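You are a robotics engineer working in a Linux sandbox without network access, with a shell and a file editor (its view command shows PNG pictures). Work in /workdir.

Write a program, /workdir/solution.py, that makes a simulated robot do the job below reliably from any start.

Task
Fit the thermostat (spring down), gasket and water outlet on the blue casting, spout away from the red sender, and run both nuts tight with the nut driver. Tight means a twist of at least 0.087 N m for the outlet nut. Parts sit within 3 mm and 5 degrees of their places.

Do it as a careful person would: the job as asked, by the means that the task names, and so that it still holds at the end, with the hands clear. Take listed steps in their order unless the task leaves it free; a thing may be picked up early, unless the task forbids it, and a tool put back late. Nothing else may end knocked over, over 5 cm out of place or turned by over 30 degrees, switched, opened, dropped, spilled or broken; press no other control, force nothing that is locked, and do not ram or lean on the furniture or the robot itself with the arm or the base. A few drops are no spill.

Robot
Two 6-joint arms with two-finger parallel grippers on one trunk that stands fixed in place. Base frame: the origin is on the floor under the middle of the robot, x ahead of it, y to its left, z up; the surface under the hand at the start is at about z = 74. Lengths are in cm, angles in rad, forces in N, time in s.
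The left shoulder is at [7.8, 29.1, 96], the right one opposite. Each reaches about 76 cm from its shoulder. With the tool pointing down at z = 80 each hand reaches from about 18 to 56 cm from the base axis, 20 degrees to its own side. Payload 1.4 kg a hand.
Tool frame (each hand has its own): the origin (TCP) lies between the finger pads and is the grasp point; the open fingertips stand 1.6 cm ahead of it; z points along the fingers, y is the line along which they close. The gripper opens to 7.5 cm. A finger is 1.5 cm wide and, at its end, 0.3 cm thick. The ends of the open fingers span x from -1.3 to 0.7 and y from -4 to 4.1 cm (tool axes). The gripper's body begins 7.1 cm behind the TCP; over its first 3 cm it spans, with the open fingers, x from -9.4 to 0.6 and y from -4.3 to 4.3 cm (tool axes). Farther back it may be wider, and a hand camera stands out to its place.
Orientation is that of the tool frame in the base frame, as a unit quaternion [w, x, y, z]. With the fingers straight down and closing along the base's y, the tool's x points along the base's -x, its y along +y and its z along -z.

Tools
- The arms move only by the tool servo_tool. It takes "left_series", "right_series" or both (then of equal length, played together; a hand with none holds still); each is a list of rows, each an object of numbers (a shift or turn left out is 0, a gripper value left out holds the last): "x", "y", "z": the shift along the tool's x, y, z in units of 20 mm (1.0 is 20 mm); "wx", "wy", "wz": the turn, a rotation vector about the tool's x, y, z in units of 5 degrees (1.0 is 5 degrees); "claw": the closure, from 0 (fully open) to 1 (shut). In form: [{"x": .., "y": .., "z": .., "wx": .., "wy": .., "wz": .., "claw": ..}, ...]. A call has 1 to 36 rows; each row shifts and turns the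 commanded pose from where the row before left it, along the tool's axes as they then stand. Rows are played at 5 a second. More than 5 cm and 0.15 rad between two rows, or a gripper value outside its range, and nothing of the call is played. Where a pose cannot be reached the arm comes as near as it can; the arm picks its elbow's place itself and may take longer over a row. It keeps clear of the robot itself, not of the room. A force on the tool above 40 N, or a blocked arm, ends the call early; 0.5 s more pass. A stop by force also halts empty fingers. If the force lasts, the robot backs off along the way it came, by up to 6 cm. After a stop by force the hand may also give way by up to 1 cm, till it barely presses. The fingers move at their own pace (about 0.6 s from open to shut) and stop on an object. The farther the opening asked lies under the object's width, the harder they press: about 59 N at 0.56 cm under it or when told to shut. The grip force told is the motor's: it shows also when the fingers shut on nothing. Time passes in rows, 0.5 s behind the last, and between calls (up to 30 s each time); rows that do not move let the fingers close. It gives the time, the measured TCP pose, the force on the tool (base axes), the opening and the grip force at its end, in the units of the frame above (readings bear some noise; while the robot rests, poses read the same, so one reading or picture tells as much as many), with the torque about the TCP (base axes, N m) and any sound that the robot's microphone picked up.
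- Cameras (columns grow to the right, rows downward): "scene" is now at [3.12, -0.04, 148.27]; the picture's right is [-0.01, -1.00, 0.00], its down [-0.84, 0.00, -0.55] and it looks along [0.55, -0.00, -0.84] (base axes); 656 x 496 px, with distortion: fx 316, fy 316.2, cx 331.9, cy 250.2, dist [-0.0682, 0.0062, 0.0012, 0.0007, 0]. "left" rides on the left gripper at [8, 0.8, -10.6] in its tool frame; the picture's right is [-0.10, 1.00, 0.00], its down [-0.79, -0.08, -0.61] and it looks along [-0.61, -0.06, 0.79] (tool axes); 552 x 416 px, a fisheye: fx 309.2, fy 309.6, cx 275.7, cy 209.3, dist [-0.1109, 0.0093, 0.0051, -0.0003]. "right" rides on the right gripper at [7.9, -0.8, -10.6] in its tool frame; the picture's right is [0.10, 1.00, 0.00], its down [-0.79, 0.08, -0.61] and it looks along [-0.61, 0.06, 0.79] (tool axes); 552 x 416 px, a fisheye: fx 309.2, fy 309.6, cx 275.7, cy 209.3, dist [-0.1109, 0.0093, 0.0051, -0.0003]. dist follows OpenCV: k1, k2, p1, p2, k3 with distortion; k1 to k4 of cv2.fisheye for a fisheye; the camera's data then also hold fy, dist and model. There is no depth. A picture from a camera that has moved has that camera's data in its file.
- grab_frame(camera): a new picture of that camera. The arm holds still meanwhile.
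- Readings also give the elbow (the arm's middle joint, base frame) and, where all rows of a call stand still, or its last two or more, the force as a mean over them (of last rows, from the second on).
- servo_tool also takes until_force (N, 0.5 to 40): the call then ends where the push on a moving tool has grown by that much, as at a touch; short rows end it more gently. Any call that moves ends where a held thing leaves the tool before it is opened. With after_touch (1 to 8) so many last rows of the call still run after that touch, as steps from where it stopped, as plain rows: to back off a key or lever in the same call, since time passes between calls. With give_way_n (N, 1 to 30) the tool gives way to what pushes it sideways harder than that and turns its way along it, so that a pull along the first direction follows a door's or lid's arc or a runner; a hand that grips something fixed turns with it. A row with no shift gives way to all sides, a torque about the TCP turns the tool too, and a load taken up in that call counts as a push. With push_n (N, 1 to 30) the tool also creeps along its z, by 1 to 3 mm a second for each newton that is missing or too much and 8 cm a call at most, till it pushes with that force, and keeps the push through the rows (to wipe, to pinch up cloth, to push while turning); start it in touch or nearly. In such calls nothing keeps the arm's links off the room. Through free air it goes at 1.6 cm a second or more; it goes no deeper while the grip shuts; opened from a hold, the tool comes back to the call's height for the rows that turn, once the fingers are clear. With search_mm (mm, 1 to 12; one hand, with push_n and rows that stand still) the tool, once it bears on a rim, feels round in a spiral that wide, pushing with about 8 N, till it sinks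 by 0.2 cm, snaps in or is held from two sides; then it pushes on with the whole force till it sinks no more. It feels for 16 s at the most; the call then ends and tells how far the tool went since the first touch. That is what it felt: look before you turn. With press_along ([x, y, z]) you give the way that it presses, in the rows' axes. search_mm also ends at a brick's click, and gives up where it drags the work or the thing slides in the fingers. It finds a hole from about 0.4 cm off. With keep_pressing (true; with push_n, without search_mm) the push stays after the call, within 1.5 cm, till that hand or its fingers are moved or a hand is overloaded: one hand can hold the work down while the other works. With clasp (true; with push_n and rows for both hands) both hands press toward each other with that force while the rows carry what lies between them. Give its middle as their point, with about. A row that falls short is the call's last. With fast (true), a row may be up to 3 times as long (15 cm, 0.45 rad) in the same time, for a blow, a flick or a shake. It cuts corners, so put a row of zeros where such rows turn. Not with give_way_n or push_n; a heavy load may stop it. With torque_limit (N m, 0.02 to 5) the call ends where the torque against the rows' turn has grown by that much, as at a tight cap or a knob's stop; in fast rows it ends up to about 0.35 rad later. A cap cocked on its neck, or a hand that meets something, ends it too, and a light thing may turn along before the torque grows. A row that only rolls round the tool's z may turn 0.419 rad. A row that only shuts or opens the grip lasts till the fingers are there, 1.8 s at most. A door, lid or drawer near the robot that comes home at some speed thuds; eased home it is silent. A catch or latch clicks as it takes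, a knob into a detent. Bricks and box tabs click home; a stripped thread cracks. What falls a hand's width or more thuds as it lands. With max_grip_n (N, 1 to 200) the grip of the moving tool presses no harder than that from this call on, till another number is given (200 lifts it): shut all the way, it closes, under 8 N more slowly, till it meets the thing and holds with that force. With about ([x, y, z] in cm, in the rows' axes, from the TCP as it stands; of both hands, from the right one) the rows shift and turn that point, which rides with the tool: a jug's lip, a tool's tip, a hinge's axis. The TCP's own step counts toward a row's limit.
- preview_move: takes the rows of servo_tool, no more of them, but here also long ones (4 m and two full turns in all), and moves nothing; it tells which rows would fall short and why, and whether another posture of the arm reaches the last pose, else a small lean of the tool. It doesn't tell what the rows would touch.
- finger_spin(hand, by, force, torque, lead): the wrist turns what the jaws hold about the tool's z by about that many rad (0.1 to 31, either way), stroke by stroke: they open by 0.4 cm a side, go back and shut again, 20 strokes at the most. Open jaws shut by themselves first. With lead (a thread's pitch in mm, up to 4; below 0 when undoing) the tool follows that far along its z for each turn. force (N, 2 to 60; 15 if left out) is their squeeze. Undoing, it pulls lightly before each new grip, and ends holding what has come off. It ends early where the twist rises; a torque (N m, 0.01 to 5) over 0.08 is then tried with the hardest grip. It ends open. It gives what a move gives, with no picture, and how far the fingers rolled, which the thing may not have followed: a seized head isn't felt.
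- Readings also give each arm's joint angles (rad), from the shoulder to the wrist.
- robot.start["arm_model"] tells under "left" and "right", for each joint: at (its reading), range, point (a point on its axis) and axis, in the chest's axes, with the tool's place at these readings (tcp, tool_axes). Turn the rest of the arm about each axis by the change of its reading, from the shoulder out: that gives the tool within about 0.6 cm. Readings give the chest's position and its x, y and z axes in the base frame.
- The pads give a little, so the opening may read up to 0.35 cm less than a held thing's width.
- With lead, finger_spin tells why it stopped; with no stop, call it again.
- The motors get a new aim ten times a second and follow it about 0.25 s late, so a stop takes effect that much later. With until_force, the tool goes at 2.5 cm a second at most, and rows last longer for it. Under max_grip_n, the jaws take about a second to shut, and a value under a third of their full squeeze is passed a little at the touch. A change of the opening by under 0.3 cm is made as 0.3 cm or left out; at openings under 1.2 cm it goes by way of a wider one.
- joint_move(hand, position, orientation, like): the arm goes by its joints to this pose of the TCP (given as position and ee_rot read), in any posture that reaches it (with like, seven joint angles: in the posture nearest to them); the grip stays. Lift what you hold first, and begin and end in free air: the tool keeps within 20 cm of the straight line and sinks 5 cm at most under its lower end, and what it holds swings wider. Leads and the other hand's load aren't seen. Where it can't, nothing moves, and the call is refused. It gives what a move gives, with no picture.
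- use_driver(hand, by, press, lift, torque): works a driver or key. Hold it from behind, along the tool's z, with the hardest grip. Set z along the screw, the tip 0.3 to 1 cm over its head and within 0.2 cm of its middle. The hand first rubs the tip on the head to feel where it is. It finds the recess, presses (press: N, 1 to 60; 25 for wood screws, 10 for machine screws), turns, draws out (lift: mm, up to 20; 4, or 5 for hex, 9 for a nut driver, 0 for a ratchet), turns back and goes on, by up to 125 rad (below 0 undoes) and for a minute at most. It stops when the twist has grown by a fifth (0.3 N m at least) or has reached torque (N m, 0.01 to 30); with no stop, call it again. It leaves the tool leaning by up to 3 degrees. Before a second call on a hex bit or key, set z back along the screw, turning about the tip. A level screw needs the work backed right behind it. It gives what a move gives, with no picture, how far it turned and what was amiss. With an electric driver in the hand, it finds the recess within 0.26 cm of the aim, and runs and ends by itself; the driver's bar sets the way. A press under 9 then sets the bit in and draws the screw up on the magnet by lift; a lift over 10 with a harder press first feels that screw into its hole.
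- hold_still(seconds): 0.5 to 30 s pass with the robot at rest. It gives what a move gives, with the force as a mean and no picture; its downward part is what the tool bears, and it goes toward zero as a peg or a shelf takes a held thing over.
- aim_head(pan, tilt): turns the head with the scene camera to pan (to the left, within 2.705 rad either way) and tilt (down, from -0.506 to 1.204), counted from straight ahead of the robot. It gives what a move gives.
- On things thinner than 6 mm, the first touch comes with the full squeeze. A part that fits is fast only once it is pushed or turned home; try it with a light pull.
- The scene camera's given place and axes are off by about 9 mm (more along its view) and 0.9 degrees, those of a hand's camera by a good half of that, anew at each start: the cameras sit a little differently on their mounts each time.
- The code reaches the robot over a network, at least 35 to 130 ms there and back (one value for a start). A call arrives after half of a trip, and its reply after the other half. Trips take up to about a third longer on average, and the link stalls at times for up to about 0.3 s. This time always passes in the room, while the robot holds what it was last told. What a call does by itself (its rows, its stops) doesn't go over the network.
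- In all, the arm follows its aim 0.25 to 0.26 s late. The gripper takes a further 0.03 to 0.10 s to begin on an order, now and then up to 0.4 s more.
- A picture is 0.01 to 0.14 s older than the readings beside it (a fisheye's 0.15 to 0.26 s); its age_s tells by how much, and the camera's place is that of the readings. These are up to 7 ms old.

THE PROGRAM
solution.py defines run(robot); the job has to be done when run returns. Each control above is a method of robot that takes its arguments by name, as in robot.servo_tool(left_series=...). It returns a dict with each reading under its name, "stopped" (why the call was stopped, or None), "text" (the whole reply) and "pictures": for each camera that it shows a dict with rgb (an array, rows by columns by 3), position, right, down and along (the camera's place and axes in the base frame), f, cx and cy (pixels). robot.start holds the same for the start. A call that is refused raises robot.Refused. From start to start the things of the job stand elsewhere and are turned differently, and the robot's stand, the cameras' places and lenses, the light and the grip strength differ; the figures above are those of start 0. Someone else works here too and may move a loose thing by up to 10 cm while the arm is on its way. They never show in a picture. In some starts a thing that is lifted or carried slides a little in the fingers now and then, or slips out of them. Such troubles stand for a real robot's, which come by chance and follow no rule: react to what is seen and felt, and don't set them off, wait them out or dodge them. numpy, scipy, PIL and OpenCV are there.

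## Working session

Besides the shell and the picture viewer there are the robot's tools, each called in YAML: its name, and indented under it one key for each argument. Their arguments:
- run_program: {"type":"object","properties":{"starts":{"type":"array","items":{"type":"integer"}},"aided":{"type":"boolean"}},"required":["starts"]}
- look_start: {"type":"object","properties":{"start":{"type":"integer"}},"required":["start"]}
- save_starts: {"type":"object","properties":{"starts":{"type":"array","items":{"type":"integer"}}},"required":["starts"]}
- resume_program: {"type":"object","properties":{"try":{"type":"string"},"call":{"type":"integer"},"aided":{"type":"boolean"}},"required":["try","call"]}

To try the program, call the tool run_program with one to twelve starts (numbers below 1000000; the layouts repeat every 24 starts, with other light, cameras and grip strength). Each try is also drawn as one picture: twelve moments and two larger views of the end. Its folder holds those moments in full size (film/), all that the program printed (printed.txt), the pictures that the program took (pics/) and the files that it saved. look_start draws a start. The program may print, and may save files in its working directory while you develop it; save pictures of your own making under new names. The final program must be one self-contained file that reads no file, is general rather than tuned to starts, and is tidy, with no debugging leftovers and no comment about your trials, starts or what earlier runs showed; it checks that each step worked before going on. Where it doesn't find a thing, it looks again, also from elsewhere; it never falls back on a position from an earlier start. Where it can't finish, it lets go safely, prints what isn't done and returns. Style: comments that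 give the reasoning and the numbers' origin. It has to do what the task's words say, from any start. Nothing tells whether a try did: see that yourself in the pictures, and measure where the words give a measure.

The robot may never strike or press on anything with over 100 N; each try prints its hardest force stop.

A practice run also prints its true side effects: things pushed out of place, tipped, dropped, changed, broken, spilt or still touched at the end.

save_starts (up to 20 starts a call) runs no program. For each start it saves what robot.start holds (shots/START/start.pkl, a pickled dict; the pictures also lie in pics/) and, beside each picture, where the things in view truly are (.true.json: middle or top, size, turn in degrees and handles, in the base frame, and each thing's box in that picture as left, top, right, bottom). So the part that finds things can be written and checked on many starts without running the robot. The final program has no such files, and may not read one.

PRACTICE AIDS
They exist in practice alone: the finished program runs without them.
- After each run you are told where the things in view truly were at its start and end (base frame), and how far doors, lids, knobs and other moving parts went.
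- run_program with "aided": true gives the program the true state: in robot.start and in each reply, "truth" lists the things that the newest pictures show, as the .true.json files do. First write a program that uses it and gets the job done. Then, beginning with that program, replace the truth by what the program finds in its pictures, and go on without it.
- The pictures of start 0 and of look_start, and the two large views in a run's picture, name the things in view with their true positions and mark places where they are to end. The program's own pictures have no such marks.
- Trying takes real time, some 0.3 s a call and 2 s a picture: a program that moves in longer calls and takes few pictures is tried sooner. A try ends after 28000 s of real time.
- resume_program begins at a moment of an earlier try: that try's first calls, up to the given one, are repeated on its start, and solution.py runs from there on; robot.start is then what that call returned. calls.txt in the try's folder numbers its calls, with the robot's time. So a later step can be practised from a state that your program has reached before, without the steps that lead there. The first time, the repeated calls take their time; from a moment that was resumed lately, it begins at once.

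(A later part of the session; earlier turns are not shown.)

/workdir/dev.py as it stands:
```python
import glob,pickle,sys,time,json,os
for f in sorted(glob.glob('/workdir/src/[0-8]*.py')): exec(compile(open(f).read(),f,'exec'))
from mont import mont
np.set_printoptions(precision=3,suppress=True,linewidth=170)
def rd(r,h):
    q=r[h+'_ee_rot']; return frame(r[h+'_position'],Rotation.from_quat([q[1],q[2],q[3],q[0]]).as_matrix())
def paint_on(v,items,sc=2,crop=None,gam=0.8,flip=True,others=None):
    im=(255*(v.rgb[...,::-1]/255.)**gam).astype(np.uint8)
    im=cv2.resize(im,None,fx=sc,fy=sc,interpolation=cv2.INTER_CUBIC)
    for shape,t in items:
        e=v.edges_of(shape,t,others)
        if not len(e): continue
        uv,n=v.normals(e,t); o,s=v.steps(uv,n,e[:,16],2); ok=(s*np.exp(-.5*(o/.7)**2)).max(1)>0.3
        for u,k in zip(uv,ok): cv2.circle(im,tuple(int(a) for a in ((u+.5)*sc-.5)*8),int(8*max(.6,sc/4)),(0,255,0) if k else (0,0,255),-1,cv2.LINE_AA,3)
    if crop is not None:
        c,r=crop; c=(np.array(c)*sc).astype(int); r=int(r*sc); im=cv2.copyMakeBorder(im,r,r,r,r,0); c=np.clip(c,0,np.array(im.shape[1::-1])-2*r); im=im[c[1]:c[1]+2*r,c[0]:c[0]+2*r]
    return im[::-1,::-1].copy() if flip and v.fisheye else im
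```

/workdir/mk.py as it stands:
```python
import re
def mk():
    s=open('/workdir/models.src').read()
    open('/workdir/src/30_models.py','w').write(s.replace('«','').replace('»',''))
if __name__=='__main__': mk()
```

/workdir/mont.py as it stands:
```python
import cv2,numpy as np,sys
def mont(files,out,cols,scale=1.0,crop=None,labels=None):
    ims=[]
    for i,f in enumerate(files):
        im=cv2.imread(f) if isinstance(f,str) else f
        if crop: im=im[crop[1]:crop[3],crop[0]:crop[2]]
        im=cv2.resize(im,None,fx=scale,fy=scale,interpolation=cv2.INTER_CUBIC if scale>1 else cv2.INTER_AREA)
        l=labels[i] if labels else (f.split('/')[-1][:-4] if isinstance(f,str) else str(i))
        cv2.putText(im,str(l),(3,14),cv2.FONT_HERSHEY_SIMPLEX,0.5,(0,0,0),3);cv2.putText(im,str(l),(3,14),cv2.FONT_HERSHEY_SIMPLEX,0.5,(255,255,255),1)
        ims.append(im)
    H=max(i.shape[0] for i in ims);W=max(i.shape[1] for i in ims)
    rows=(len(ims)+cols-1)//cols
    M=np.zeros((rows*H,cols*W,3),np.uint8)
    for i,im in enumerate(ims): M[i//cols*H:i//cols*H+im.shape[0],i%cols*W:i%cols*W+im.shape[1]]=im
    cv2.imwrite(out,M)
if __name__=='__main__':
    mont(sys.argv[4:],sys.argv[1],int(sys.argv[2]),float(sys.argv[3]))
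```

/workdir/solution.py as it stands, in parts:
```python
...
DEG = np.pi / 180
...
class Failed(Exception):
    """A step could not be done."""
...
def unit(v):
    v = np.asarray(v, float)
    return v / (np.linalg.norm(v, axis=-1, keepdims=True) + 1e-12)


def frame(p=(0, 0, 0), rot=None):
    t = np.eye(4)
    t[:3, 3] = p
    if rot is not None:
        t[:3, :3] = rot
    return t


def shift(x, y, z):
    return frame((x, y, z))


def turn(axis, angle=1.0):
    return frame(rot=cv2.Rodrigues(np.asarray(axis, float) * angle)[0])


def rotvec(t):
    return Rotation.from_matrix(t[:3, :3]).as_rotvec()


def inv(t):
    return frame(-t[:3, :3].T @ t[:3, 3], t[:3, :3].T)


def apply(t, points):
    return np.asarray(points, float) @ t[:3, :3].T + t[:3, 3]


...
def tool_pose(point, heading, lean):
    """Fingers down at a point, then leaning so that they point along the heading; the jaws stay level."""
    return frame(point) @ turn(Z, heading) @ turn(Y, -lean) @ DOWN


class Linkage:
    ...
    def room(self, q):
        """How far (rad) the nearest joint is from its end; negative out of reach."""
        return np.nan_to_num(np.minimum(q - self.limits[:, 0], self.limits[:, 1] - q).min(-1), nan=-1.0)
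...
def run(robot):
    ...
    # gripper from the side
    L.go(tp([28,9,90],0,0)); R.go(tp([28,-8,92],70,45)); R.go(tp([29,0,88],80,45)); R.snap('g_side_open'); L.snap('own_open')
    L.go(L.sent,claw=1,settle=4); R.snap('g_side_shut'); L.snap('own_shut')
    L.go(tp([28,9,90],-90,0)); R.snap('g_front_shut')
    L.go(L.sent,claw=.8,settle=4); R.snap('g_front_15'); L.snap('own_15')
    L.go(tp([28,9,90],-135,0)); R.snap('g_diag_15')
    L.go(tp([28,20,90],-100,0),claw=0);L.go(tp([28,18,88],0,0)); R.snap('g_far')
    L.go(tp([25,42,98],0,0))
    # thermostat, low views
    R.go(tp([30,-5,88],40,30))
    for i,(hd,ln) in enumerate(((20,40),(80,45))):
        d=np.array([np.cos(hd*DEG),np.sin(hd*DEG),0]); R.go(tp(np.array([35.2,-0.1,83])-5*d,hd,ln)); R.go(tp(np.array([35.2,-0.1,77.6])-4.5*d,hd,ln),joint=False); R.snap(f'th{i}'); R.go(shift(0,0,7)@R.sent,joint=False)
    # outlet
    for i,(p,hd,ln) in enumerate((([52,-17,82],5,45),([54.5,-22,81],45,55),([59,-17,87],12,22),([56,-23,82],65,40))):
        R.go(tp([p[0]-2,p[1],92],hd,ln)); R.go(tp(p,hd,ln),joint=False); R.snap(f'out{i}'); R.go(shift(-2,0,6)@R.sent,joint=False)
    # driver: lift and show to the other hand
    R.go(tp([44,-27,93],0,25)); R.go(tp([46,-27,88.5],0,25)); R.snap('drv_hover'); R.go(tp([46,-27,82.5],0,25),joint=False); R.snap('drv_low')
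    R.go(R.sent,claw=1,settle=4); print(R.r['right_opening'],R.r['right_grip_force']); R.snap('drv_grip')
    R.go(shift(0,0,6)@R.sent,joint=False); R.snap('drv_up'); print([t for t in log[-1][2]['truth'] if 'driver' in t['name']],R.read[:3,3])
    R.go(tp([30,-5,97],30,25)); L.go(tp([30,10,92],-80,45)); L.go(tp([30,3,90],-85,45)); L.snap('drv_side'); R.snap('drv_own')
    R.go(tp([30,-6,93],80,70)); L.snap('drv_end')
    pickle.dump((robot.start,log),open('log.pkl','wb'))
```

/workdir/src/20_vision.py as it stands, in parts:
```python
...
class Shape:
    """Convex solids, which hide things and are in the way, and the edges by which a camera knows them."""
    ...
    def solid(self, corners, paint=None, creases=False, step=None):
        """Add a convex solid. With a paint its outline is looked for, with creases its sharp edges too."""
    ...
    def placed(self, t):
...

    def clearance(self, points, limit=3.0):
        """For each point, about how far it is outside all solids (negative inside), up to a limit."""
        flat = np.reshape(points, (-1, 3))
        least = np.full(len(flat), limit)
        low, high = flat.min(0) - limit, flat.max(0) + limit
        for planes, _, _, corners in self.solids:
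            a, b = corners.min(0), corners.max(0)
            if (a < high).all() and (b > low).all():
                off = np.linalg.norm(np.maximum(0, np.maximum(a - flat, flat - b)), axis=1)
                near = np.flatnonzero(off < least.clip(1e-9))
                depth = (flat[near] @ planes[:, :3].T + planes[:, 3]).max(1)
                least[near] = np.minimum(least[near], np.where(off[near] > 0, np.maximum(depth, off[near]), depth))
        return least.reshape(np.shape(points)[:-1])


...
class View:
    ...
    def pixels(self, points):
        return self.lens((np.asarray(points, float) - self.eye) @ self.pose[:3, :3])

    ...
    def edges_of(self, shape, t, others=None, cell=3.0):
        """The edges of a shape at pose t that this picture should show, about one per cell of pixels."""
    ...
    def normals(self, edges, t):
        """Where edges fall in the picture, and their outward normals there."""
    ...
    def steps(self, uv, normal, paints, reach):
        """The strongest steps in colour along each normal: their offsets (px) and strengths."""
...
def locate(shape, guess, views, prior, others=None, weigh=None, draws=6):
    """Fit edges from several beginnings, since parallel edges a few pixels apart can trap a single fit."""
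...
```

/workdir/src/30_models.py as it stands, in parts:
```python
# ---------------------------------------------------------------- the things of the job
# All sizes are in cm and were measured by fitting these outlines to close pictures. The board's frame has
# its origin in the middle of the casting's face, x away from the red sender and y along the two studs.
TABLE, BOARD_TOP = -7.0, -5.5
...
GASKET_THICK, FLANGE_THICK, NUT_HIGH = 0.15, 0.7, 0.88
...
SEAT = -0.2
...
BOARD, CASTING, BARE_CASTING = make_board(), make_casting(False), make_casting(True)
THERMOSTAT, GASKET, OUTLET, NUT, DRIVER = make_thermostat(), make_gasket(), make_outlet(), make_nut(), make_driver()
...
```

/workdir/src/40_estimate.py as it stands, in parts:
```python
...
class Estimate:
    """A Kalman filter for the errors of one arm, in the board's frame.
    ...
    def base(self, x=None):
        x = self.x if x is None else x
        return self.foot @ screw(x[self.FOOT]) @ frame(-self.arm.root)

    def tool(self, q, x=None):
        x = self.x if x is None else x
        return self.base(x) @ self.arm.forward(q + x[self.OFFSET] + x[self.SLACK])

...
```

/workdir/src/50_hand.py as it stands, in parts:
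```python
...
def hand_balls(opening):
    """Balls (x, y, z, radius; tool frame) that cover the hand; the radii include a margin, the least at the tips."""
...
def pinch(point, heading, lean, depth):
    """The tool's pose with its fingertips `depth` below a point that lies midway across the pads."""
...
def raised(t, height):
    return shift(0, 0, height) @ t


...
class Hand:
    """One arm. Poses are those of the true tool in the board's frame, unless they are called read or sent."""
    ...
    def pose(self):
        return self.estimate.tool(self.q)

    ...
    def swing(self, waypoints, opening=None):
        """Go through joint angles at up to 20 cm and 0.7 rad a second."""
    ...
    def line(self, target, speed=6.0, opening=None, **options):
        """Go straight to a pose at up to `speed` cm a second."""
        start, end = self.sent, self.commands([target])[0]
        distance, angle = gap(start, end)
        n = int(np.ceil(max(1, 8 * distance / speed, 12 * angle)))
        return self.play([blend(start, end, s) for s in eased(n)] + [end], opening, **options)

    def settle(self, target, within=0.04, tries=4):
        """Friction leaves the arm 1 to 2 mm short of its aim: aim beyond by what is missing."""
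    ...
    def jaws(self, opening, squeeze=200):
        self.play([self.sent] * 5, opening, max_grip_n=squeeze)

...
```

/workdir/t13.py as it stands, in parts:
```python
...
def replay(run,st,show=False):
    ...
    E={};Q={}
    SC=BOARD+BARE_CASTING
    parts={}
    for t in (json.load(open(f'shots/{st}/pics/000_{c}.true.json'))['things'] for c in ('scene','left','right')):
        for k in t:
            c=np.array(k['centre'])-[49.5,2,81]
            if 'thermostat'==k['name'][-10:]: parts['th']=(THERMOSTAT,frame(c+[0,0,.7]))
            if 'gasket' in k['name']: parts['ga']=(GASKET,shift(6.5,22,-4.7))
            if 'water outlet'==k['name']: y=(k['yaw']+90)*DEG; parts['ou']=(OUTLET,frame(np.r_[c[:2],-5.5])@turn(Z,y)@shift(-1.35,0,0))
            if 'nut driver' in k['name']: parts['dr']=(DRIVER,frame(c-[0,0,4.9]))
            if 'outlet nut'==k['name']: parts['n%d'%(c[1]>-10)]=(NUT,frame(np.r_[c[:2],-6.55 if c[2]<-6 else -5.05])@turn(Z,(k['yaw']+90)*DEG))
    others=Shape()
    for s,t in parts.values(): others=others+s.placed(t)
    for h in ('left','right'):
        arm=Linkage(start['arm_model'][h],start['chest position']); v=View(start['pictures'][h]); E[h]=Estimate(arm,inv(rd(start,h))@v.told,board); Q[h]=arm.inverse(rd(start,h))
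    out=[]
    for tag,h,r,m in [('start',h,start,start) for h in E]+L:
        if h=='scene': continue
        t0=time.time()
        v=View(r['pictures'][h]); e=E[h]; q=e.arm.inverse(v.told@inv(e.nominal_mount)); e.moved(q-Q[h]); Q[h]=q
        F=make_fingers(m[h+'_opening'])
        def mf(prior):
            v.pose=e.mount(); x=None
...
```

```bash
cd /workdir; cat > src/60_bench.py <<'E'


# ---------------------------------------------------------------- the bench as the robot knows it

class Thing:
    """A loose thing. Its grasps are tool poses in its own frame; `foot` is its origin's height when it stands."""

    def __init__(self, name, shape, foot, width, room, squeeze, grasps):
        self.name, self.shape, self.foot, self.width, self.squeeze = name, shape, foot, width, squeeze
        self.open = width + room
        # No grasp in which the open hand would be inside the thing.
        grasps, balls = np.array(grasps), hand_balls(self.open)
        self.grasps = grasps[(shape.clearance(spread_out(grasps, balls)) - balls[:, 3]).min(1) > 0]
        corners = np.vstack([solid[3] for solid in shape.solids])
        corners = corners[np.unique(np.round(corners / 0.7), axis=0, return_index=True)[1]]
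        self.balls = np.c_[corners, np.zeros(len(corners))]
        self.pose = None
        self.fitted = False


def spread_out(poses, balls):
    return np.einsum('nij,bj->nbi', poses[:, :3, :3], balls[:, :3]) + poses[:, None, :3, 3]


def degrees(*args):
    return np.arange(*args) * DEG


def spun(t, step):
    return np.array([t @ turn(Z, a) for a in degrees(0, 360, step)])


def pinches(point, depth, headings, leans):
    return [pinch(point, heading, lean, depth) for heading in headings for lean in leans]


class Bench:
    """Both hands, where everything is, and moving among it."""

    def __init__(self, robot):
        self.robot = robot
        self.hands = [Hand(robot, 'left'), Hand(robot, 'right')]
        self.thermostat = Thing('thermostat', THERMOSTAT, 2.5, 3.1, 1.6, 40,
                                pinches([0, 0, 0.72], 0.45, degrees(0, 360, 15), degrees(-45, 61, 7.5)))
        # The gasket is taken by its wall, between the rails that it lies on, and lightly.
        self.gasket = Thing('gasket', GASKET, 0.0, 1.35, 1.0, 8, [
            g for a in np.r_[degrees(-20, 21, 10), degrees(160, 201, 10)]
            for g in pinches(apply(turn(Z, a), [3.02, 0, 0.08]), 0.45, [a - 90 * DEG, a + 90 * DEG], degrees(0, 51, 7.5))])
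        self.outlet = Thing('outlet', OUTLET, 0.0, 5.2, 1.6, 200,
                            pinches([0, 0, 2.0], 0.95, degrees(0, 360, 10), degrees(0, 61, 7.5)))
        self.nuts = [Thing('nut', NUT, NUT_HIGH / 2, 1.0, 1.2, 30,
                           pinches([0, 0, 0], 0.3, degrees(0, 360, 60), degrees(0, 46, 5))) for _ in range(2)]
        self.driver = Thing('nut driver', DRIVER, 0.0, 2.85, 1.8, 200,
                            pinches([0, 0, 7.4], 2.0, degrees(0, 360, 60), degrees(10, 66, 5)))
        self.things = [self.thermostat, self.gasket, self.outlet, self.driver] + self.nuts
        self.room = Shape()

    def other(self, hand):
        return self.hands[hand is self.hands[0]]

    def set_board(self, board):
        """Start the arms' estimates from the board's pose in the base frame."""
        for hand in self.hands:
            hand.estimate = Estimate(hand.arm, hand.mount, board)
        # The table, the instruction poster behind the board, and the robot's own beam.
        self.room = Shape().solid(box((-60, 60), (-90, 90), (TABLE - 9, TABLE))).solid(box((20.7, 40), (-23, 23), (TABLE, 25)))
        self.room += Shape().solid(box((0, 17), (-45, 45), (74, 93))).placed(inv(board))

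    def loose(self, but=()):
        for hand in self.hands:
            if hand.held:
                hand.held.pose = hand.pose @ hand.grip
        return sum((t.shape.placed(t.pose) for t in self.things if t.pose is not None and not t.fitted and t not in but), Shape())

    def scenery(self):
        """What stays put: the cameras find their own place by it."""
        fitted = [t.shape.placed(t.pose) for t in self.things if t.fitted]
        return sum(fitted, BOARD + (CASTING if fitted else BARE_CASTING))

    def all_but(self, *things):
        rest = [t.shape.placed(t.pose) for t in self.things if t.fitted and t not in things]
        return sum(rest, self.loose(things) + BOARD + CASTING)

    def look(self, hand):
        return hand.look(self.scenery(), self.loose())

    # -- getting about

    def clearances(self, poses, balls, obstacles):
        return (obstacles.clearance(spread_out(np.asarray(poses), balls), 6.0) - balls[:, 3]).min(1)

    def travel(self, hand, target, opening=None):
        """Swing the arm to a pose, over whatever is in the way."""
        balls = hand_balls(max(hand.opening, opening or 0))
        if hand.held:
            balls = np.vstack([balls, np.c_[apply(hand.grip, hand.held.balls[:, :3]), hand.held.balls[:, 3]]])
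        obstacles = self.all_but(hand.held) + self.room

        def above(pose, height):
            """Higher up the arm reaches less far, so draw back as well where needed."""
            back = unit((apply(hand.estimate.base(), hand.arm.root) - pose[:3, 3]) * [1, 1, 0])
            angles = hand.estimate.angles(np.array([frame(s * back + height * Z) @ pose for s in range(height + 1)]))
            good = np.flatnonzero(hand.arm.room(angles) > 0.01)
            return [angles[good[0]]] if height and len(good) else []

        goal = hand.estimate.angles(target)
        if hand.arm.room(goal) < 0:
            raise Failed(f'a pose is out of the {hand.side} arm\'s reach')
        needed = min(1.5, self.clearances([hand.pose, target], balls, obstacles).min() - 0.1)
        heights = sorted(((a, b) for a in (0, 4, 9, 15) for b in (0, 4, 9, 15)), key=sum)
        for way in [above(hand.pose, a) + above(target, b) + [goal] for a, b in heights]:
            path = np.vstack([np.linspace(a, b, int(2 + 50 * abs(a - b).max())) for a, b in zip([hand.q] + way, way)])
            if self.clearances([hand.estimate.tool(q) for q in path], balls, obstacles).min() >= needed:
                if hand.swing(way, opening):
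                    raise Failed(f'the {hand.side} arm was stopped on its way')
                return
        raise Failed(f'no free way for the {hand.side} arm')

    def park(self, hand):
        if abs(hand.q - hand.rest).max() > 0.1:
            self.travel(hand, hand.estimate.tool(hand.rest))

    def go(self, hand, target, opening=None):
        self.park(self.other(hand))
        self.travel(hand, target, opening)

    def costs(self, hand, poses, opening, obstacles, hover=3.0):
        """How awkward each tool pose is, with the way down to it; infinite where it can't be had."""
        shape = poses.shape[:-2]
        poses, back = np.unique(poses.reshape(-1, 4, 4).round(3), axis=0, return_inverse=True)
        cost = np.zeros(len(poses))
        for height in (0, hover):
            q = hand.estimate.angles(raised(poses, height))
            # A nearly straight elbow makes the hand's place uncertain.
            cost += np.where(hand.arm.room(q) > 0.06, 2 * np.maximum(0, 1.0 - q[:, 2] - hand.arm.bend) ** 2
                             + 0.03 * q[:, 5] ** 2 + 0.05 * q[:, 4] ** 2, np.inf)
        good = np.flatnonzero(np.isfinite(cost))
        if len(good):
            balls = hand_balls(opening)
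            free = np.minimum(*[self.clearances(raised(poses[good], h), balls, obstacles) for h in (0.35, hover)])
            cost[good] += np.where(free > 0.1, 2 * np.maximum(0, 0.45 - free), np.inf)
        return cost[back.ravel()].reshape(shape)

    def plan(self, thing, goals, hands=None):
        """The hand, grasp and goal with which a thing is best carried to one of the goals, with the cost."""
        obstacles = self.all_but(thing) + self.room
        lean = np.arccos(-thing.grasps[:, 2, 2]) * np.sign(-thing.grasps[:, 2, 0] + 1e-9)
        best = (np.inf, None, None, None)
        for hand in hands or self.hands:
            taking = self.costs(hand, thing.pose @ thing.grasps, thing.open, obstacles) + (lean - 0.45) ** 2
            good = np.flatnonzero(np.isfinite(taking))
            if len(good):
                cost = taking[good] + self.costs(hand, goals[:, None] @ thing.grasps[good], thing.width + 0.5, obstacles)
                goal, grasp = np.unravel_index(cost.argmin(), cost.shape)
                if cost.min() < best[0]:
                    best = (cost.min(), hand, thing.grasps[good[grasp]], goals[goal])
        return best
E
cat > devtools.py <<'E'


# ---------------------------------------------------------------- DEV
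import pickle, os, time
np.set_printoptions(precision=2, suppress=True, linewidth=170)
class Spy:
    def __init__(s, robot): s._r = robot; s.calls = 0; s.start = robot.start; s.truth = robot.start.get('truth'); s.Refused = robot.Refused; s.t = 0
    def __getattr__(s, n):
        if n.startswith('_'): raise AttributeError(n)
        f = getattr(s._r, n)
        def g(**k):
            r = f(**k); s.calls += 1
            if 'pictures' in r and r['pictures'] and r.get('truth'): s.truth = r['truth']
            s.t = r.get('time_s', s.t)
            if r.get('stopped'): print(f'  [{s.calls}] STOP', r['stopped'])
            if r.get('sound') or r.get('sounds'): print(f'  [{s.calls}] sound', r.get('sound'), r.get('sounds'))
            return r
        return g
class _P(pickle.Pickler):
    def persistent_id(s, o): return 'robot' if isinstance(o, Spy) else None
    def reducer_override(s, o):
        if isinstance(o, type) and o.__name__ in _MINE: return (eval, ('__import__("builtins")._cls["%s"]' % o.__name__,))
        return NotImplemented
_MINE = ('Hand', 'Bench', 'Thing', 'Shape', 'Estimate', 'Linkage', 'View', 'Fit', 'Job')
import builtins
builtins._cls = globals()
def dump(o, name):
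    with open(name, 'wb') as f: _P(f).dump(o)
def undump(name, robot=None):
    class U(pickle.Unpickler):
        def persistent_load(s, p): return robot
    return U(open(name, 'rb')).load()
def checkpoint(b, name):
    dump((b, b.robot.calls, getattr(b.robot, 'origin', None)), f'ck_{name}.pkl'); print(f'== checkpoint {name} at call {b.robot.calls}, t={b.robot.t:.0f}')
def resume(robot, path):
    b, robot.calls, robot.origin = undump(path, robot)
    return b
def true(robot, name):
    return [(np.array(t['centre']) - robot.origin, t['yaw'], t['tilt']) for t in robot.truth if t['name'].endswith(name)]
def overlay(robot, v, items, name, centre=None, r=70):
    sc = 2 if centre is None else max(2, int(300 / r))
    im = cv2.resize((255 * (v.rgb[..., ::-1] / 255.) ** .75).astype(np.uint8), None, fx=sc, fy=sc, interpolation=cv2.INTER_CUBIC)
    for shape, t, others in items:
        e = v.edges_of(shape, t, others)
        if not len(e): continue
        uv, n = v.normals(e, t); o, s = v.steps(uv, n, e[:, 16], 2); ok = (s * np.exp(-.5 * (o / .7) ** 2)).max(1) > 0.2
        for u, k in zip(uv, ok): cv2.circle(im, tuple(int(a) for a in ((u + .5) * sc - .5) * 8), int(8 * max(.6, sc / 5)), (0, 255, 0) if k else (0, 0, 255), -1, cv2.LINE_AA, 3)
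    if centre is not None:
        c = (v.pixels(centre) * sc).astype(int); r = int(r * sc); im = cv2.copyMakeBorder(im, r, r, r, r, 0); c = np.clip(c, 0, np.array(im.shape[1::-1]) - 2 * r); im = im[c[1]:c[1] + 2 * r, c[0]:c[0] + 2 * r]
    cv2.imwrite(f'o_{robot.calls:03d}_{name}.png', im[::-1, ::-1] if v.fisheye else im)
E
cat > e4.py <<'E'
def begin(robot):
    b=Bench(robot); L,R=b.hands
    for h in b.hands:
        h.estimate=Estimate(h.arm,h.mount,np.eye(4)); h.swing([h.rest])
    robot.aim_head(pan=0,tilt=1.0); robot.grab_frame(camera='scene')
    g=[t for t in robot.truth if 'gasket' in t['name']][0]['centre']; robot.origin=np.r_[np.array(g[:2])-[6.5,22],81]
    b.set_board(frame(robot.origin+[.5,-.5,0]))
    for t,n in((b.thermostat,'wax thermostat'),(b.gasket,'gasket'),(b.outlet,'water outlet'),(b.driver,'driver')):
        c,yaw,tilt=true(robot,n)[0]; yaw=(yaw+90)*DEG
        t.pose={'thermostat':frame(c+[0,0,.7]),'gasket':shift(6.5,22,-4.7),'outlet':frame(np.r_[c[:2],-5.5])@turn(Z,yaw)@shift(-1.35,0,0),'nut driver':frame(c-[0,0,4.9])}[t.name]
    for t,(c,yaw,tilt) in zip(b.nuts,true(robot,'outlet nut')): t.pose=frame(np.r_[c[:2],(-7 if c[2]<-6 else -5.5)+t.foot])@turn(Z,(yaw+90)*DEG)
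    for h,s in zip(b.hands,(1,-1)):
        for p,hd,ln in(([-13,10*s,14],-20*s,10),([-9,8*s,10],-40*s,30)):
            b.go(h,tool_pose(p,hd*DEG,ln*DEG)); see(b,h)
    return b
def see(b,h):
    p=h.pose; v=b.look(h); print(f'  [{b.robot.calls}] look',h.side,v.fit and '%.2f %d'%(v.fit.share,v.fit.count),(h.pose[:3,3]-p[:3,3])*10); return v
def refit(b,t,v,prior):
    o=b.all_but(t); f=locate(t.shape,t.pose,[v],prior,o); print('   ',t.name,'%.2f %d'%(f.share,f.count),f.x[:3]*10,f.x[3:]/DEG,'sd',np.sqrt(np.diag(f.cov))[:3]*10)
    overlay(b.robot,v,[(t.shape,f.pose,o)],t.name,f.pose[:3,3],40 if t.name=='nut' else 140); return f
def pick(b,t,goals,hands=None):
    c,h,g,goal=b.plan(t,goals,hands); print('plan',t.name,c,h.side,'lean',np.arccos(-g[2,2])/DEG,'q',h.estimate.angles(t.pose@g)/DEG,h.estimate.angles(goal@g)/DEG)
    b.go(h,raised(t.pose@g,3.5),t.open); t.pose=refit(b,t,see(b,h),[.2,.2,.01,.002,.002,.05]).pose
    h.line(raised(t.pose@g,1.0)); t.pose=refit(b,t,see(b,h),[.1,.1,.01,.002,.002,.03]).pose
    h.line(t.pose@g,3); print('  err',(h.pose[:3,3]-(t.pose@g)[:3,3])*10); h.settle(t.pose@g); print('  err',(h.pose[:3,3]-(t.pose@g)[:3,3])*10,h.force)
    before=h.pose
    h.jaws(0,t.squeeze); print('  grip',h.opening,h.reply[h.side+'_grip_force'],h.force,(h.pose[:3,3]-before[:3,3])*10)
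    h.held=t; h.grip=inv(h.pose)@t.pose; h.grip=shift(0,(inv(g)[1,3]-h.grip[1,3]),0)@h.grip
    h.line(raised(h.pose,3.5)); held(b,h,see(b,h),.1)
    return h,goal
def held(b,h,v,s):
    t=h.held; b.loose(); f=refit(b,t,v,[s,s,s,s/2,s/2,s/2]); h.grip=inv(h.pose)@f.pose
    print('    est',f.pose[:3,3],rotvec(f.pose)/DEG,'true',true(b.robot,{'thermostat':'wax thermostat','outlet':'water outlet','nut':'outlet nut'}.get(t.name,t.name)))
def hover(b,h,goal,hs):
    b.go(h,raised(goal,hs[0]+2)@inv(h.grip)); held(b,h,see(b,h),.05)
    for z in hs:
        h.line(raised(goal,z)@inv(h.grip),3); h.settle(raised(goal,z)@inv(h.grip)); held(b,h,see(b,h),.03)
def put(b,h,goal,hs,drop,room):
    t=h.held; hover(b,h,goal,hs)
    h.settle(raised(goal,hs[-1])@inv(h.grip)); print('  force',h.force)
    h.line(raised(goal,drop)@inv(h.grip),2); print('  down',(h.pose@h.grip)[:3,3]-goal[:3,3],h.force); held(b,h,see(b,h),.03)
    h.jaws(h.opening+room); h.held=None; t.pose=goal; h.line(raised(h.pose,4),4)
    refit(b,t,see(b,h),[.1,.1,.1,.03,.03,.03]); t.fitted=True; print('    true',b.robot.truth and [(k['name'],np.array(k['centre'])-b.robot.origin,k['yaw'],k['tilt']) for k in b.robot.truth if t.name in k['name']])
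E
cat > x.py <<'E'
def run(robot):
    robot=Spy(robot); b=begin(robot); checkpoint(b,'begin')
    h,goal=pick(b,b.thermostat,spun(shift(0,0,SEAT),15)); put(b,h,goal,[3.2],0.05,1.2); checkpoint(b,'thermostat')
    h,goal=pick(b,b.gasket,spun(np.eye(4),180)); put(b,h,goal,[2.1],0.5,0.6); checkpoint(b,'gasket')
    h,goal=pick(b,b.outlet,np.array([shift(0,0,.15)])); put(b,h,goal,[1.9],0.03,1.2); checkpoint(b,'outlet')
E
cat > b.sh <<'E'
#!/bin/sh
cd /workdir; python mk.py; cat src/[0-8]*.py devtools.py "$@" > solution.py; python -c "import ast;ast.parse(open('/workdir/solution.py').read())"
E
chmod +x b.sh; ./b.sh e4.py x.py; cat > t16.py <<'E'
from dev import *
class R: start=pickle.load(open('shots/2/start.pkl','rb'))
t0=time.time(); b=Bench(R); print(time.time()-t0,[len(t.grasps) for t in b.things]); b.set_board(shift(49.5,2,81))
b.thermostat.pose=shift(-14.3,-2.1,-4.5); b.gasket.pose=shift(6.5,22,-4.7); b.outlet.pose=shift(9.1,-18.2,-5.5); b.driver.pose=shift(-3.5,-29,-5.5); b.nuts[0].pose=shift(-8.7,-17,-5.06);b.nuts[1].pose=shift(-12,3,-6.56)
for t,goals in((b.thermostat,spun(shift(0,0,SEAT),15)),(b.gasket,spun(np.eye(4),180)),(b.outlet,np.array([shift(0,0,.15)])),(b.nuts[0],spun(shift(0,-4.6,1.9),10)),(b.nuts[1],spun(shift(0,4.6,1.9),10))):
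    t0=time.time(); c,h,g,goal=b.plan(t,goals); print('plan',t.name,c,h.side,'lean',np.arccos(-g[2,2])/DEG,'q',h.estimate.angles(t.pose@g)/DEG,h.estimate.angles(goal@g)/DEG,time.time()-t0)
    if t.name!='nut': t.pose=goal; t.fitted=True
print(h.arm.bend/DEG,h.arm.limits/DEG)
E
python t16.py
```

```text
0.20812368392944336 [0, 0, 0, 0, 0, 0]Traceback (most recent call last):
  File "/workdir/t16.py", line 6, in <module>
    t0=time.time(); c,h,g,goal=b.plan(t,goals); print('plan',t.name,c,h.side,'lean',np.arccos(-g[2,2])/DEG,'q',h.estimate.angles(t.pose@g)/DEG,h.estimate.angles(goal@g)/DEG,time.time()-t0)
                                                                      ^^^^^^
AttributeError: 'NoneType' object has no attribute 'side'
```

```bash
cd /workdir; sed -i 's/def clearance(self, points, limit=3.0)/def clearance(self, points, limit=7.0)/' src/20_vision.py; sed -i 's/obstacles.clearance(spread_out(np.asarray(poses), balls), 6.0)/obstacles.clearance(spread_out(np.asarray(poses), balls))/' src/60_bench.py; python t16.py
```

```text
0.24895143508911133 [360, 140, 115, 72, 60, 60]
plan thermostat 0.06483727138447495 left lean 29.99999999999999 q [-45.986  29.611  27.794 -87.401   0.493   0.854] [-33.06   42.394  -6.13  -66.228   1.53    2.651] 0.19437885284423828Traceback (most recent call last):
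  File "/workdir/t16.py", line 6, in <module>
    t0=time.time(); c,h,g,goal=b.plan(t,goals); print('plan',t.name,c,h.side,'lean',np.arccos(-g[2,2])/DEG,'q',h.estimate.angles(t.pose@g)/DEG,h.estimate.angles(goal@g)/DEG,time.time()-t0)
                                                                      ^^^^^^
AttributeError: 'NoneType' object has no attribute 'side'
```

```bash
cd /workdir; cat > t17.py <<'E'
exec(open('t16.py').read().split('for t,goals')[0])
b.thermostat.pose=shift(0,0,SEAT); b.thermostat.fitted=True
t=b.gasket; h=b.hands[0]; ob=b.all_but(t)+b.room
for P,o in((t.pose,t.open),(np.eye(4),t.width+.5)):
    c=b.costs(h,P@t.grasps,o,ob); q=h.estimate.angles(P@t.grasps); print(np.isfinite(c).sum(),(h.arm.room(q)>.06).sum())
    ok=h.arm.room(q)>.06
    print(b.clearances(raised(P@t.grasps,.35),hand_balls(o),ob)[ok])
E
python t17.py
```

```text
0.2736334800720215 [360, 140, 115, 72, 60, 60]
60 73
[ 0.203  0.393  0.39  -1.277  0.78   0.78   0.78   0.78   0.664 -0.002  0.203  0.393  0.412  0.42   0.13   0.13   0.174  0.36   0.508  0.455 -0.87  -2.242 -0.02  -0.02
 -0.002  0.203  0.393  0.664  0.749  0.756  0.748  0.627 -1.035 -2.814  0.547  0.669  0.762  0.78   0.78   0.78   0.78   0.78   0.78   0.78   0.78   0.261 -0.175  0.78
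  0.78   0.78   0.78   0.78   0.78   0.78   0.547  0.669  0.762  0.78   0.664  0.749  0.756  0.748  0.78   0.78   0.78  -0.02   0.13   0.174  0.36   0.508  0.455  0.478
  0.525]
0 53
[-0.02 -0.02 -0.02 -0.02 -0.02 -0.02 -0.02 -0.02 -0.02 -0.02 -0.02 -0.02 -0.02 -0.02 -0.02 -0.02 -0.02 -0.02 -0.02 -0.02 -0.02 -0.02 -0.02 -0.02 -0.02 -0.02 -0.02 -0.02
 -0.02 -0.02 -0.02 -0.02 -0.02 -0.02 -0.02 -0.02 -0.02 -0.02 -0.02 -0.02 -0.02 -0.02 -0.02 -0.02 -0.02 -0.02 -0.02 -0.02 -0.02 -0.02 -0.02 -0.02 -0.02]
```

```bash
cd /workdir; python - <<'E'
s=open('src/60_bench.py').read()
s=s.replace("""                cost = taking[good] + self.costs(hand, goals[:, None] @ thing.grasps[good], thing.width + 0.5, obstacles)
""","""                leaving = raised(goals[:, None] @ thing.grasps[good], thing.drop)
                cost = taking[good] + self.costs(hand, leaving, thing.width + 0.5, obstacles)
""").replace("squeeze, grasps):","squeeze, grasps, drop=0.0):").replace("        self.open = width + room\n","        self.open, self.drop = width + room, drop\n").replace("degrees(0, 51, 7.5))])","degrees(0, 51, 7.5))],\n            drop=0.5)")
open('src/60_bench.py','w').write(s)
E
python t16.py; ./b.sh e4.py x.py
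```

```text
0.2725868225097656 [360, 140, 115, 72, 60, 60]
plan thermostat 0.06483727138447495 left lean 29.99999999999999 q [-45.986  29.611  27.794 -87.401   0.493   0.854] [-33.06   42.394  -6.13  -66.228   1.53    2.651] 0.19564604759216309
plan gasket 0.41143165160894757 left lean 22.500000000000004 q [ -5.563  50.439 -11.371 -49.202 -20.195 -62.628] [-33.699  47.106 -16.038 -49.528 -13.094 -34.164] 0.04444169998168945
plan outlet 0.016486659278502076 right lean 29.99999999999999 q [ 14.158  52.285 -13.102 -69.055   2.917   5.063] [ 37.997  47.147 -17.476 -58.442  -8.887 -15.714] 0.0416867733001709
plan nut 0.014161598878741025 right lean 25.000000000000004 q [ 25.479  28.167  31.524 -82.52  -10.475 -23.358] [ 32.359  44.938 -15.803 -54.117  -0.997  -2.138] 0.12384700775146484
plan nut 0.03585128239277651 left lean 25.000000000000004 q [-41.569  35.343  22.999 -77.574  16.285  38.792] [-28.153  40.304  -7.75  -57.543  -0.78   -1.674] 0.17825055122375488
76.23174919634117 [[-173.     148.   ]
 [ -88.     118.   ]
 [ -59.043   85.   ]
 [-178.      -2.   ]
 [ -88.      88.   ]
 [-118.     118.   ]]
```

run_program:
  starts: [2]
  aided: true

```text
start 2: the program ran to its end; ended at 154 s after 102 calls; force stops 0; side effects: none; picture: runs/007_start2/film.png
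truly, at the start (base frame, cm): brass wax thermostat middle [35.2, -0.1, 75.8], turned 169.0 degrees; outlet gasket middle [56.0, 24.0, 76.4], turned -90.0 degrees; water outlet middle [59.9, -16.4, 79.2], turned -99.0 degrees; outlet nut middle [37.6, 5.0, 74.4], turned 54.0 degrees; outlet nut middle [40.8, -15.0, 75.9], turned 28.0 degrees; stubby nut driver middle [46.0, -27.0, 80.4], turned -90.0 degrees; water jacket casting middle [48.7, 3.0, 79.0], turned -90.0 degrees; thermostat parts board middle [54.5, 2.0, 76.2], turned -90.0 degrees
truly, at the end (base frame, cm): brass wax thermostat middle [49.5, 2.2, 80.3], turned -175.0 degrees; outlet gasket middle [49.6, 1.9, 81.2], turned -90.0 degrees; water outlet middle [50.9, 1.9, 85.0], turned -90.0 degrees; outlet nut middle [37.6, 5.0, 74.4], turned 54.0 degrees; outlet nut middle [40.8, -15.0, 75.9], turned 28.0 degrees; water jacket casting middle [48.7, 3.0, 79.0], turned -90.0 degrees; thermostat parts board middle [54.5, 2.0, 76.2], turned -90.0 degrees; thermostat leaflet middle [81.0, 2.0, 87.3], turned -90.0 degrees
 0.31 0.35] sd [0.14 0.17 0.15]
    est [ 0.07 -0.09  1.99] [-0.04  0.08  0.09] true [(array([ 0.1, -0.2,  1.9]), -91.0, 1)]
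  force [-6.   4.9 -0.4]
  down [-0.18  0.    0.87] [-3.8  2.5  0.6]
  [69] look left 0.57 583 [ 1.13  0.32 -0.51]
    gasket 0.74 231 [-0.11  0.19  0.05] [ 0.66 -0.35  0.48] sd [0.14 0.17 0.15]
    est [-0.07  0.05  0.82] [ 0.86 -0.27  0.34] true [(array([0. , 0. , 0.8]), -90.0, 1)]
  [72] look left 0.68 551 [ 0.75 -0.1  -2.15]
    gasket 0.91 242 [ 0.19 -0.89  1.16] [1.21 1.28 0.15] sd [0.16 0.25 0.32]
    true [('outlet gasket', array([ 0.1, -0.1,  0.2]), -90.0, 1)]
== checkpoint gasket at call 72, t=108
plan outlet 0.010411300578496582 right lean 29.99999999999999 q [ 14.3   52.93 -14.74 -67.45   3.7    8.49] [ 37.07  46.89 -17.22 -58.97  -3.18  -3.45]
  [75] look right 0.90 261 [ 1.3  -0.18  0.74]
    outlet 0.68 361 [ 0.25 -0.3   0.07] [-0.03 -0.08 -0.5 ] sd [0.11 0.09 0.08]
  [77] look right 0.88 213 [-0.57  0.06 -0.01]
    outlet 0.66 361 [-0.01 -0.19  0.  ] [-0.03 -0.05 -0.01] sd [0.11 0.09 0.08]
  err [ 0.91 -0.56  0.16]
  err [-1.92 -0.74 -1.64] [ 6.3  1.9 -1.6]
  grip 5.1 59.0 [3.  1.4 0. ] [-0.31  0.21 -0.21]
  [85] look right 0.93 253 [-1.04  0.24 -0.87]
    outlet 0.69 302 [0.74 0.18 0.47] [-0.17 -0.05 -0.55] sd [0.21 0.14 0.13]
    est [  8.85 -18.25  -2.53] [-0.44  0.53 -9.96] true [(array([ 10.3, -18.4,   1.2]), -100.0, 1)]
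  [87] look right 0.77 803 [-1.61 -0.48 -1.04]
    outlet 0.72 293 [-0.07  0.03  0.13] [ 0.14 -0.07  0.04] sd [0.19 0.13 0.13]
    est [-0.43 -0.16  4.01] [-0.24  0.37  0.16] true [(array([ 1.1, -0.2,  7.7]), -89.0, 1)]
  [93] look right 0.73 822 [-0.89 -0.06 -0.36]
    outlet 0.74 297 [ 0.   -0.03 -0.04] [-0.06 -0.   -0.04] sd [0.16 0.12 0.12]
    est [-0.06 -0.06  1.89] [-0.36  0.   -0.1 ] true [(array([1.4, 0. , 5.6]), -90.0, 1)]
  force [ 4.1  3.9 -1.3]
  down [-0.01 -0.15  0.17] [0.2 1.  0.4]
  [99] look right 0.78 784 [-0.91  1.07  1.83]
    outlet 0.69 292 [0.02 0.   0.  ] [ 0.03 -0.   -0.09] sd [0.16 0.12 0.12]
    est [-0.1  -0.04  0.5 ] [-0.09  0.32  0.19] true [(array([1.3, 0. , 4.2]), -89.0, 1)]
  [102] look right 0.80 692 [-0.84  1.02  0.04]
    outlet 0.69 346 [-1.04 -0.1   1.82] [1.33 1.34 0.47] sd [0.21 0.14 0.2 ]
    true [('outlet gasket', array([ 0.1, -0.1,  0.2]), -90.0, 2), ('water outlet', array([ 1.4, -0.1,  4. ]), -90.0, 2), ('outlet nut', array([-11.9,   3. ,  -6.6]), 54.0, 0), ('outlet nut', array([ -8.7, -17. ,  -5.1]), 28.0, 0)]
== checkpoint outlet at call 102, t=154
```

```bash
cd /workdir; cat runs/007_start2/printed.txt | head -70; python mont.py v/a.png 5 0.55 $(ls runs/007_start2/o_*.png)
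```

```text
  [6] look left 0.82 988 [ 7.59 -8.77  2.06]
  [8] look left 0.81 939 [-2.94 -0.35 -0.78]
  [11] look right 0.85 937 [ 4.34 -3.67 -0.49]
  [13] look right 0.85 890 [-1.88  0.71 -0.31]
== checkpoint begin at call 13, t=26
plan thermostat 0.06496899113494241 left lean 29.99999999999999 q [-44.59  30.71  26.55 -85.15  -2.33  -2.81] [-32.1   43.95  -8.36 -63.47  -1.07  -0.63]
  [16] look left 0.79 647 [-0.51  1.28 -1.55]
    thermostat 0.91 171 [-0.58 -0.98  0.06] [-0.01  0.01  0.43] sd [0.12 0.12 0.1 ]
  [18] look left 0.78 564 [ 0.92  0.13 -0.55]
    thermostat 0.83 187 [-0.18  0.09  0.04] [-0.    0.05 -0.05] sd [0.12 0.13 0.09]
  err [-0.99  0.66  1.09]
  err [ 0.91 -0.85  0.39] [ 0.  -0.7  1.7]
  grip 2.86 34.1 [-1.5  2.5  0.1] [-0.9   0.39 -1.03]
  [26] look left 0.77 606 [ 0.19  0.17 -0.56]
    thermostat 0.85 156 [0.1  0.03 1.56] [-0.31  0.76 -0.05] sd [0.26 0.26 0.22]
    est [-14.49  -2.05  -1.28] [0.03 0.99 0.33] true [(array([-14.4,  -2. ,  -2. ]), 170.0, 1)]
  [28] look left 0.82 638 [-0.5  -1.5   0.14]
    thermostat 0.86 158 [ 0.03 -0.12 -0.07] [0.16 0.29 0.1 ] sd [0.21 0.21 0.18]
    est [-0.1  -0.15  5.33] [ 0.21  0.82 14.69] true [(array([-0.1, -0.2,  4.6]), -175.0, 0)]
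  [34] look left 0.77 682 [ 0.72  0.78 -0.89]
    thermostat 0.85 157 [-0.01  0.03  0.  ] [ 0.   -0.12  0.04] sd [0.16 0.17 0.14]
    est [-0.04  0.18  2.83] [ 0.22 -0.04 15.12] true [(array([0. , 0.2, 2.1]), -175.0, 1)]
  force [-0.3  0.7  0.6]
  down [-0.18  0.11  0.29] [-3.5  1.5  1.2]
  [40] look left 0.72 707 [0.88 0.78 0.24]
    thermostat 0.90 123 [-0.04 -0.11  0.03] [0.9  0.27 0.02] sd [0.19 0.19 0.14]
    est [-0.08  0.18  0.12] [ 1.08  0.32 15.12] true [(array([ 0. ,  0.2, -0.6]), -175.0, 1)]
  [43] look left 0.72 665 [ 0.1  -0.28 -0.79]
    thermostat 0.93 97 [0.53 0.88 0.98] [1.43 0.13 0.15] sd [0.38 0.37 0.44]
    true [('brass wax thermostat', array([ 0. ,  0.2, -0.7]), -175.0, 2), ('thermostat parts board', array([ 5. ,  0. , -4.8]), -90.0, 0), ('thermostat leaflet', array([31.5,  0. ,  6.3]), -90.0, 0)]
== checkpoint thermostat at call 43, t=71
plan gasket 0.4430893767603391 left lean 22.500000000000004 q [ -4.77  52.56 -15.46 -45.02 -22.66 -65.82] [-32.44  48.89 -19.43 -45.68 -15.75 -37.78]
  [45] look left 0.63 638 [-0.   -1.78  1.2 ]
    gasket 0.95 246 [ 0.51 -0.17  0.15] [-0.1  -0.09 -0.63] sd [0.09 0.11 0.09]
  [47] look left 0.59 568 [ 0.85 -0.14 -0.03]
    gasket 0.84 252 [0.01 0.17 0.21] [-0.09 -0.14 -0.08] sd [0.09 0.11 0.09]
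  err [-1.53  0.26  3.41]
  err [ 0.19  0.12 -0.47] [ 2.8 -1.3  0.3]
  grip 1.29 8.4 [ 0.3 -0.4  0. ] [ 0.1  0.  -0. ]
  [55] look left 0.70 642 [ 0.17 -0.18 -0.58]
    gasket 0.84 232 [-0.86  1.79  1.36] [ 0.11 -0.01  1.88] sd [0.21 0.25 0.24]
    est [ 6.41 22.29 -1.27] [-0.19  0.01  1.23] true [(array([ 6.5, 22.2, -1.4]), -89.0, 0)]
  [57] look left 0.69 571 [1.46 0.95 0.38]
    gasket 0.69 234 [-0.09  0.19 -0.08] [0.23 0.15 0.2 ] sd [0.17 0.22 0.2 ]
    est [0.02 0.08 4.5 ] [-0.05 -0.23  0.63] true [(array([0.1, 0. , 4.4]), -90.0, 0)]
  [63] look left 0.65 567 [ 0.77 -0.05 -0.5 ]
    gasket 0.71 232 [-0.07  0.09  0.08] [0.11 0.31 0.35] sd [0.14 0.17 0.15]
    est [ 0.07 -0.09  1.99] [-0.04  0.08  0.09] true [(array([ 0.1, -0.2,  1.9]), -91.0, 1)]
  force [-6.   4.9 -0.4]
  down [-0.18  0.    0.87] [-3.8  2.5  0.6]
  [69] look left 0.57 583 [ 1.13  0.32 -0.51]
    gasket 0.74 231 [-0.11  0.19  0.05] [ 0.66 -0.35  0.48] sd [0.14 0.17 0.15]
    est [-0.07  0.05  0.82] [ 0.86 -0.27  0.34] true [(array([0. , 0. , 0.8]), -90.0, 1)]
  [72] look left 0.68 551 [ 0.75 -0.1  -2.15]
    gasket 0.91 242 [ 0.19 -0.89  1.16] [1.21 1.28 0.15] sd [0.16 0.25 0.32]
    true [('outlet gasket', array([ 0.1, -0.1,  0.2]), -90.0, 1)]
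== checkpoint gasket at call 72, t=108
plan outlet 0.010411300578496582 right lean 29.99999999999999 q [ 14.3   52.93 -14.74 -67.45   3.7    8.49] [ 37.07  46.89 -17.22 -58.97  -3.18  -3.45]
  [75] look right 0.90 261 [ 1.3  -0.18  0.74]
    outlet 0.68 361 [ 0.25 -0.3   0.07] [-0.03 -0.08 -0.5 ] sd [0.11 0.09 0.08]
  [77] look right 0.88 213 [-0.57  0.06 -0.01]
    outlet 0.66 361 [-0.01 -0.19  0.  ] [-0.03 -0.05 -0.01] sd [0.11 0.09 0.08]
  err [ 0.91 -0.56  0.16]
  err [-1.92 -0.74 -1.64] [ 6.3  1.9 -1.6]
  grip 5.1 59.0 [3.  1.4 0. ] [-0.31  0.21 -0.21]
  [85] look right 0.93 253 [-1.04  0.24 -0.87]
    outlet 0.69 302 [0.74 0.18 0.47] [-0.17 -0.05 -0.55] sd [0.21 0.14 0.13]
    est [  8.85 -18.25  -2.53] [-0.44  0.53 -9.96] true [(array([ 10.3, -18.4,   1.2]), -100.0, 1)]
  [87] look right 0.77 803 [-1.61 -0.48 -1.04]
    outlet 0.72 293 [-0.07  0.03  0.13] [ 0.14 -0.07  0.04] sd [0.19 0.13 0.13]
```

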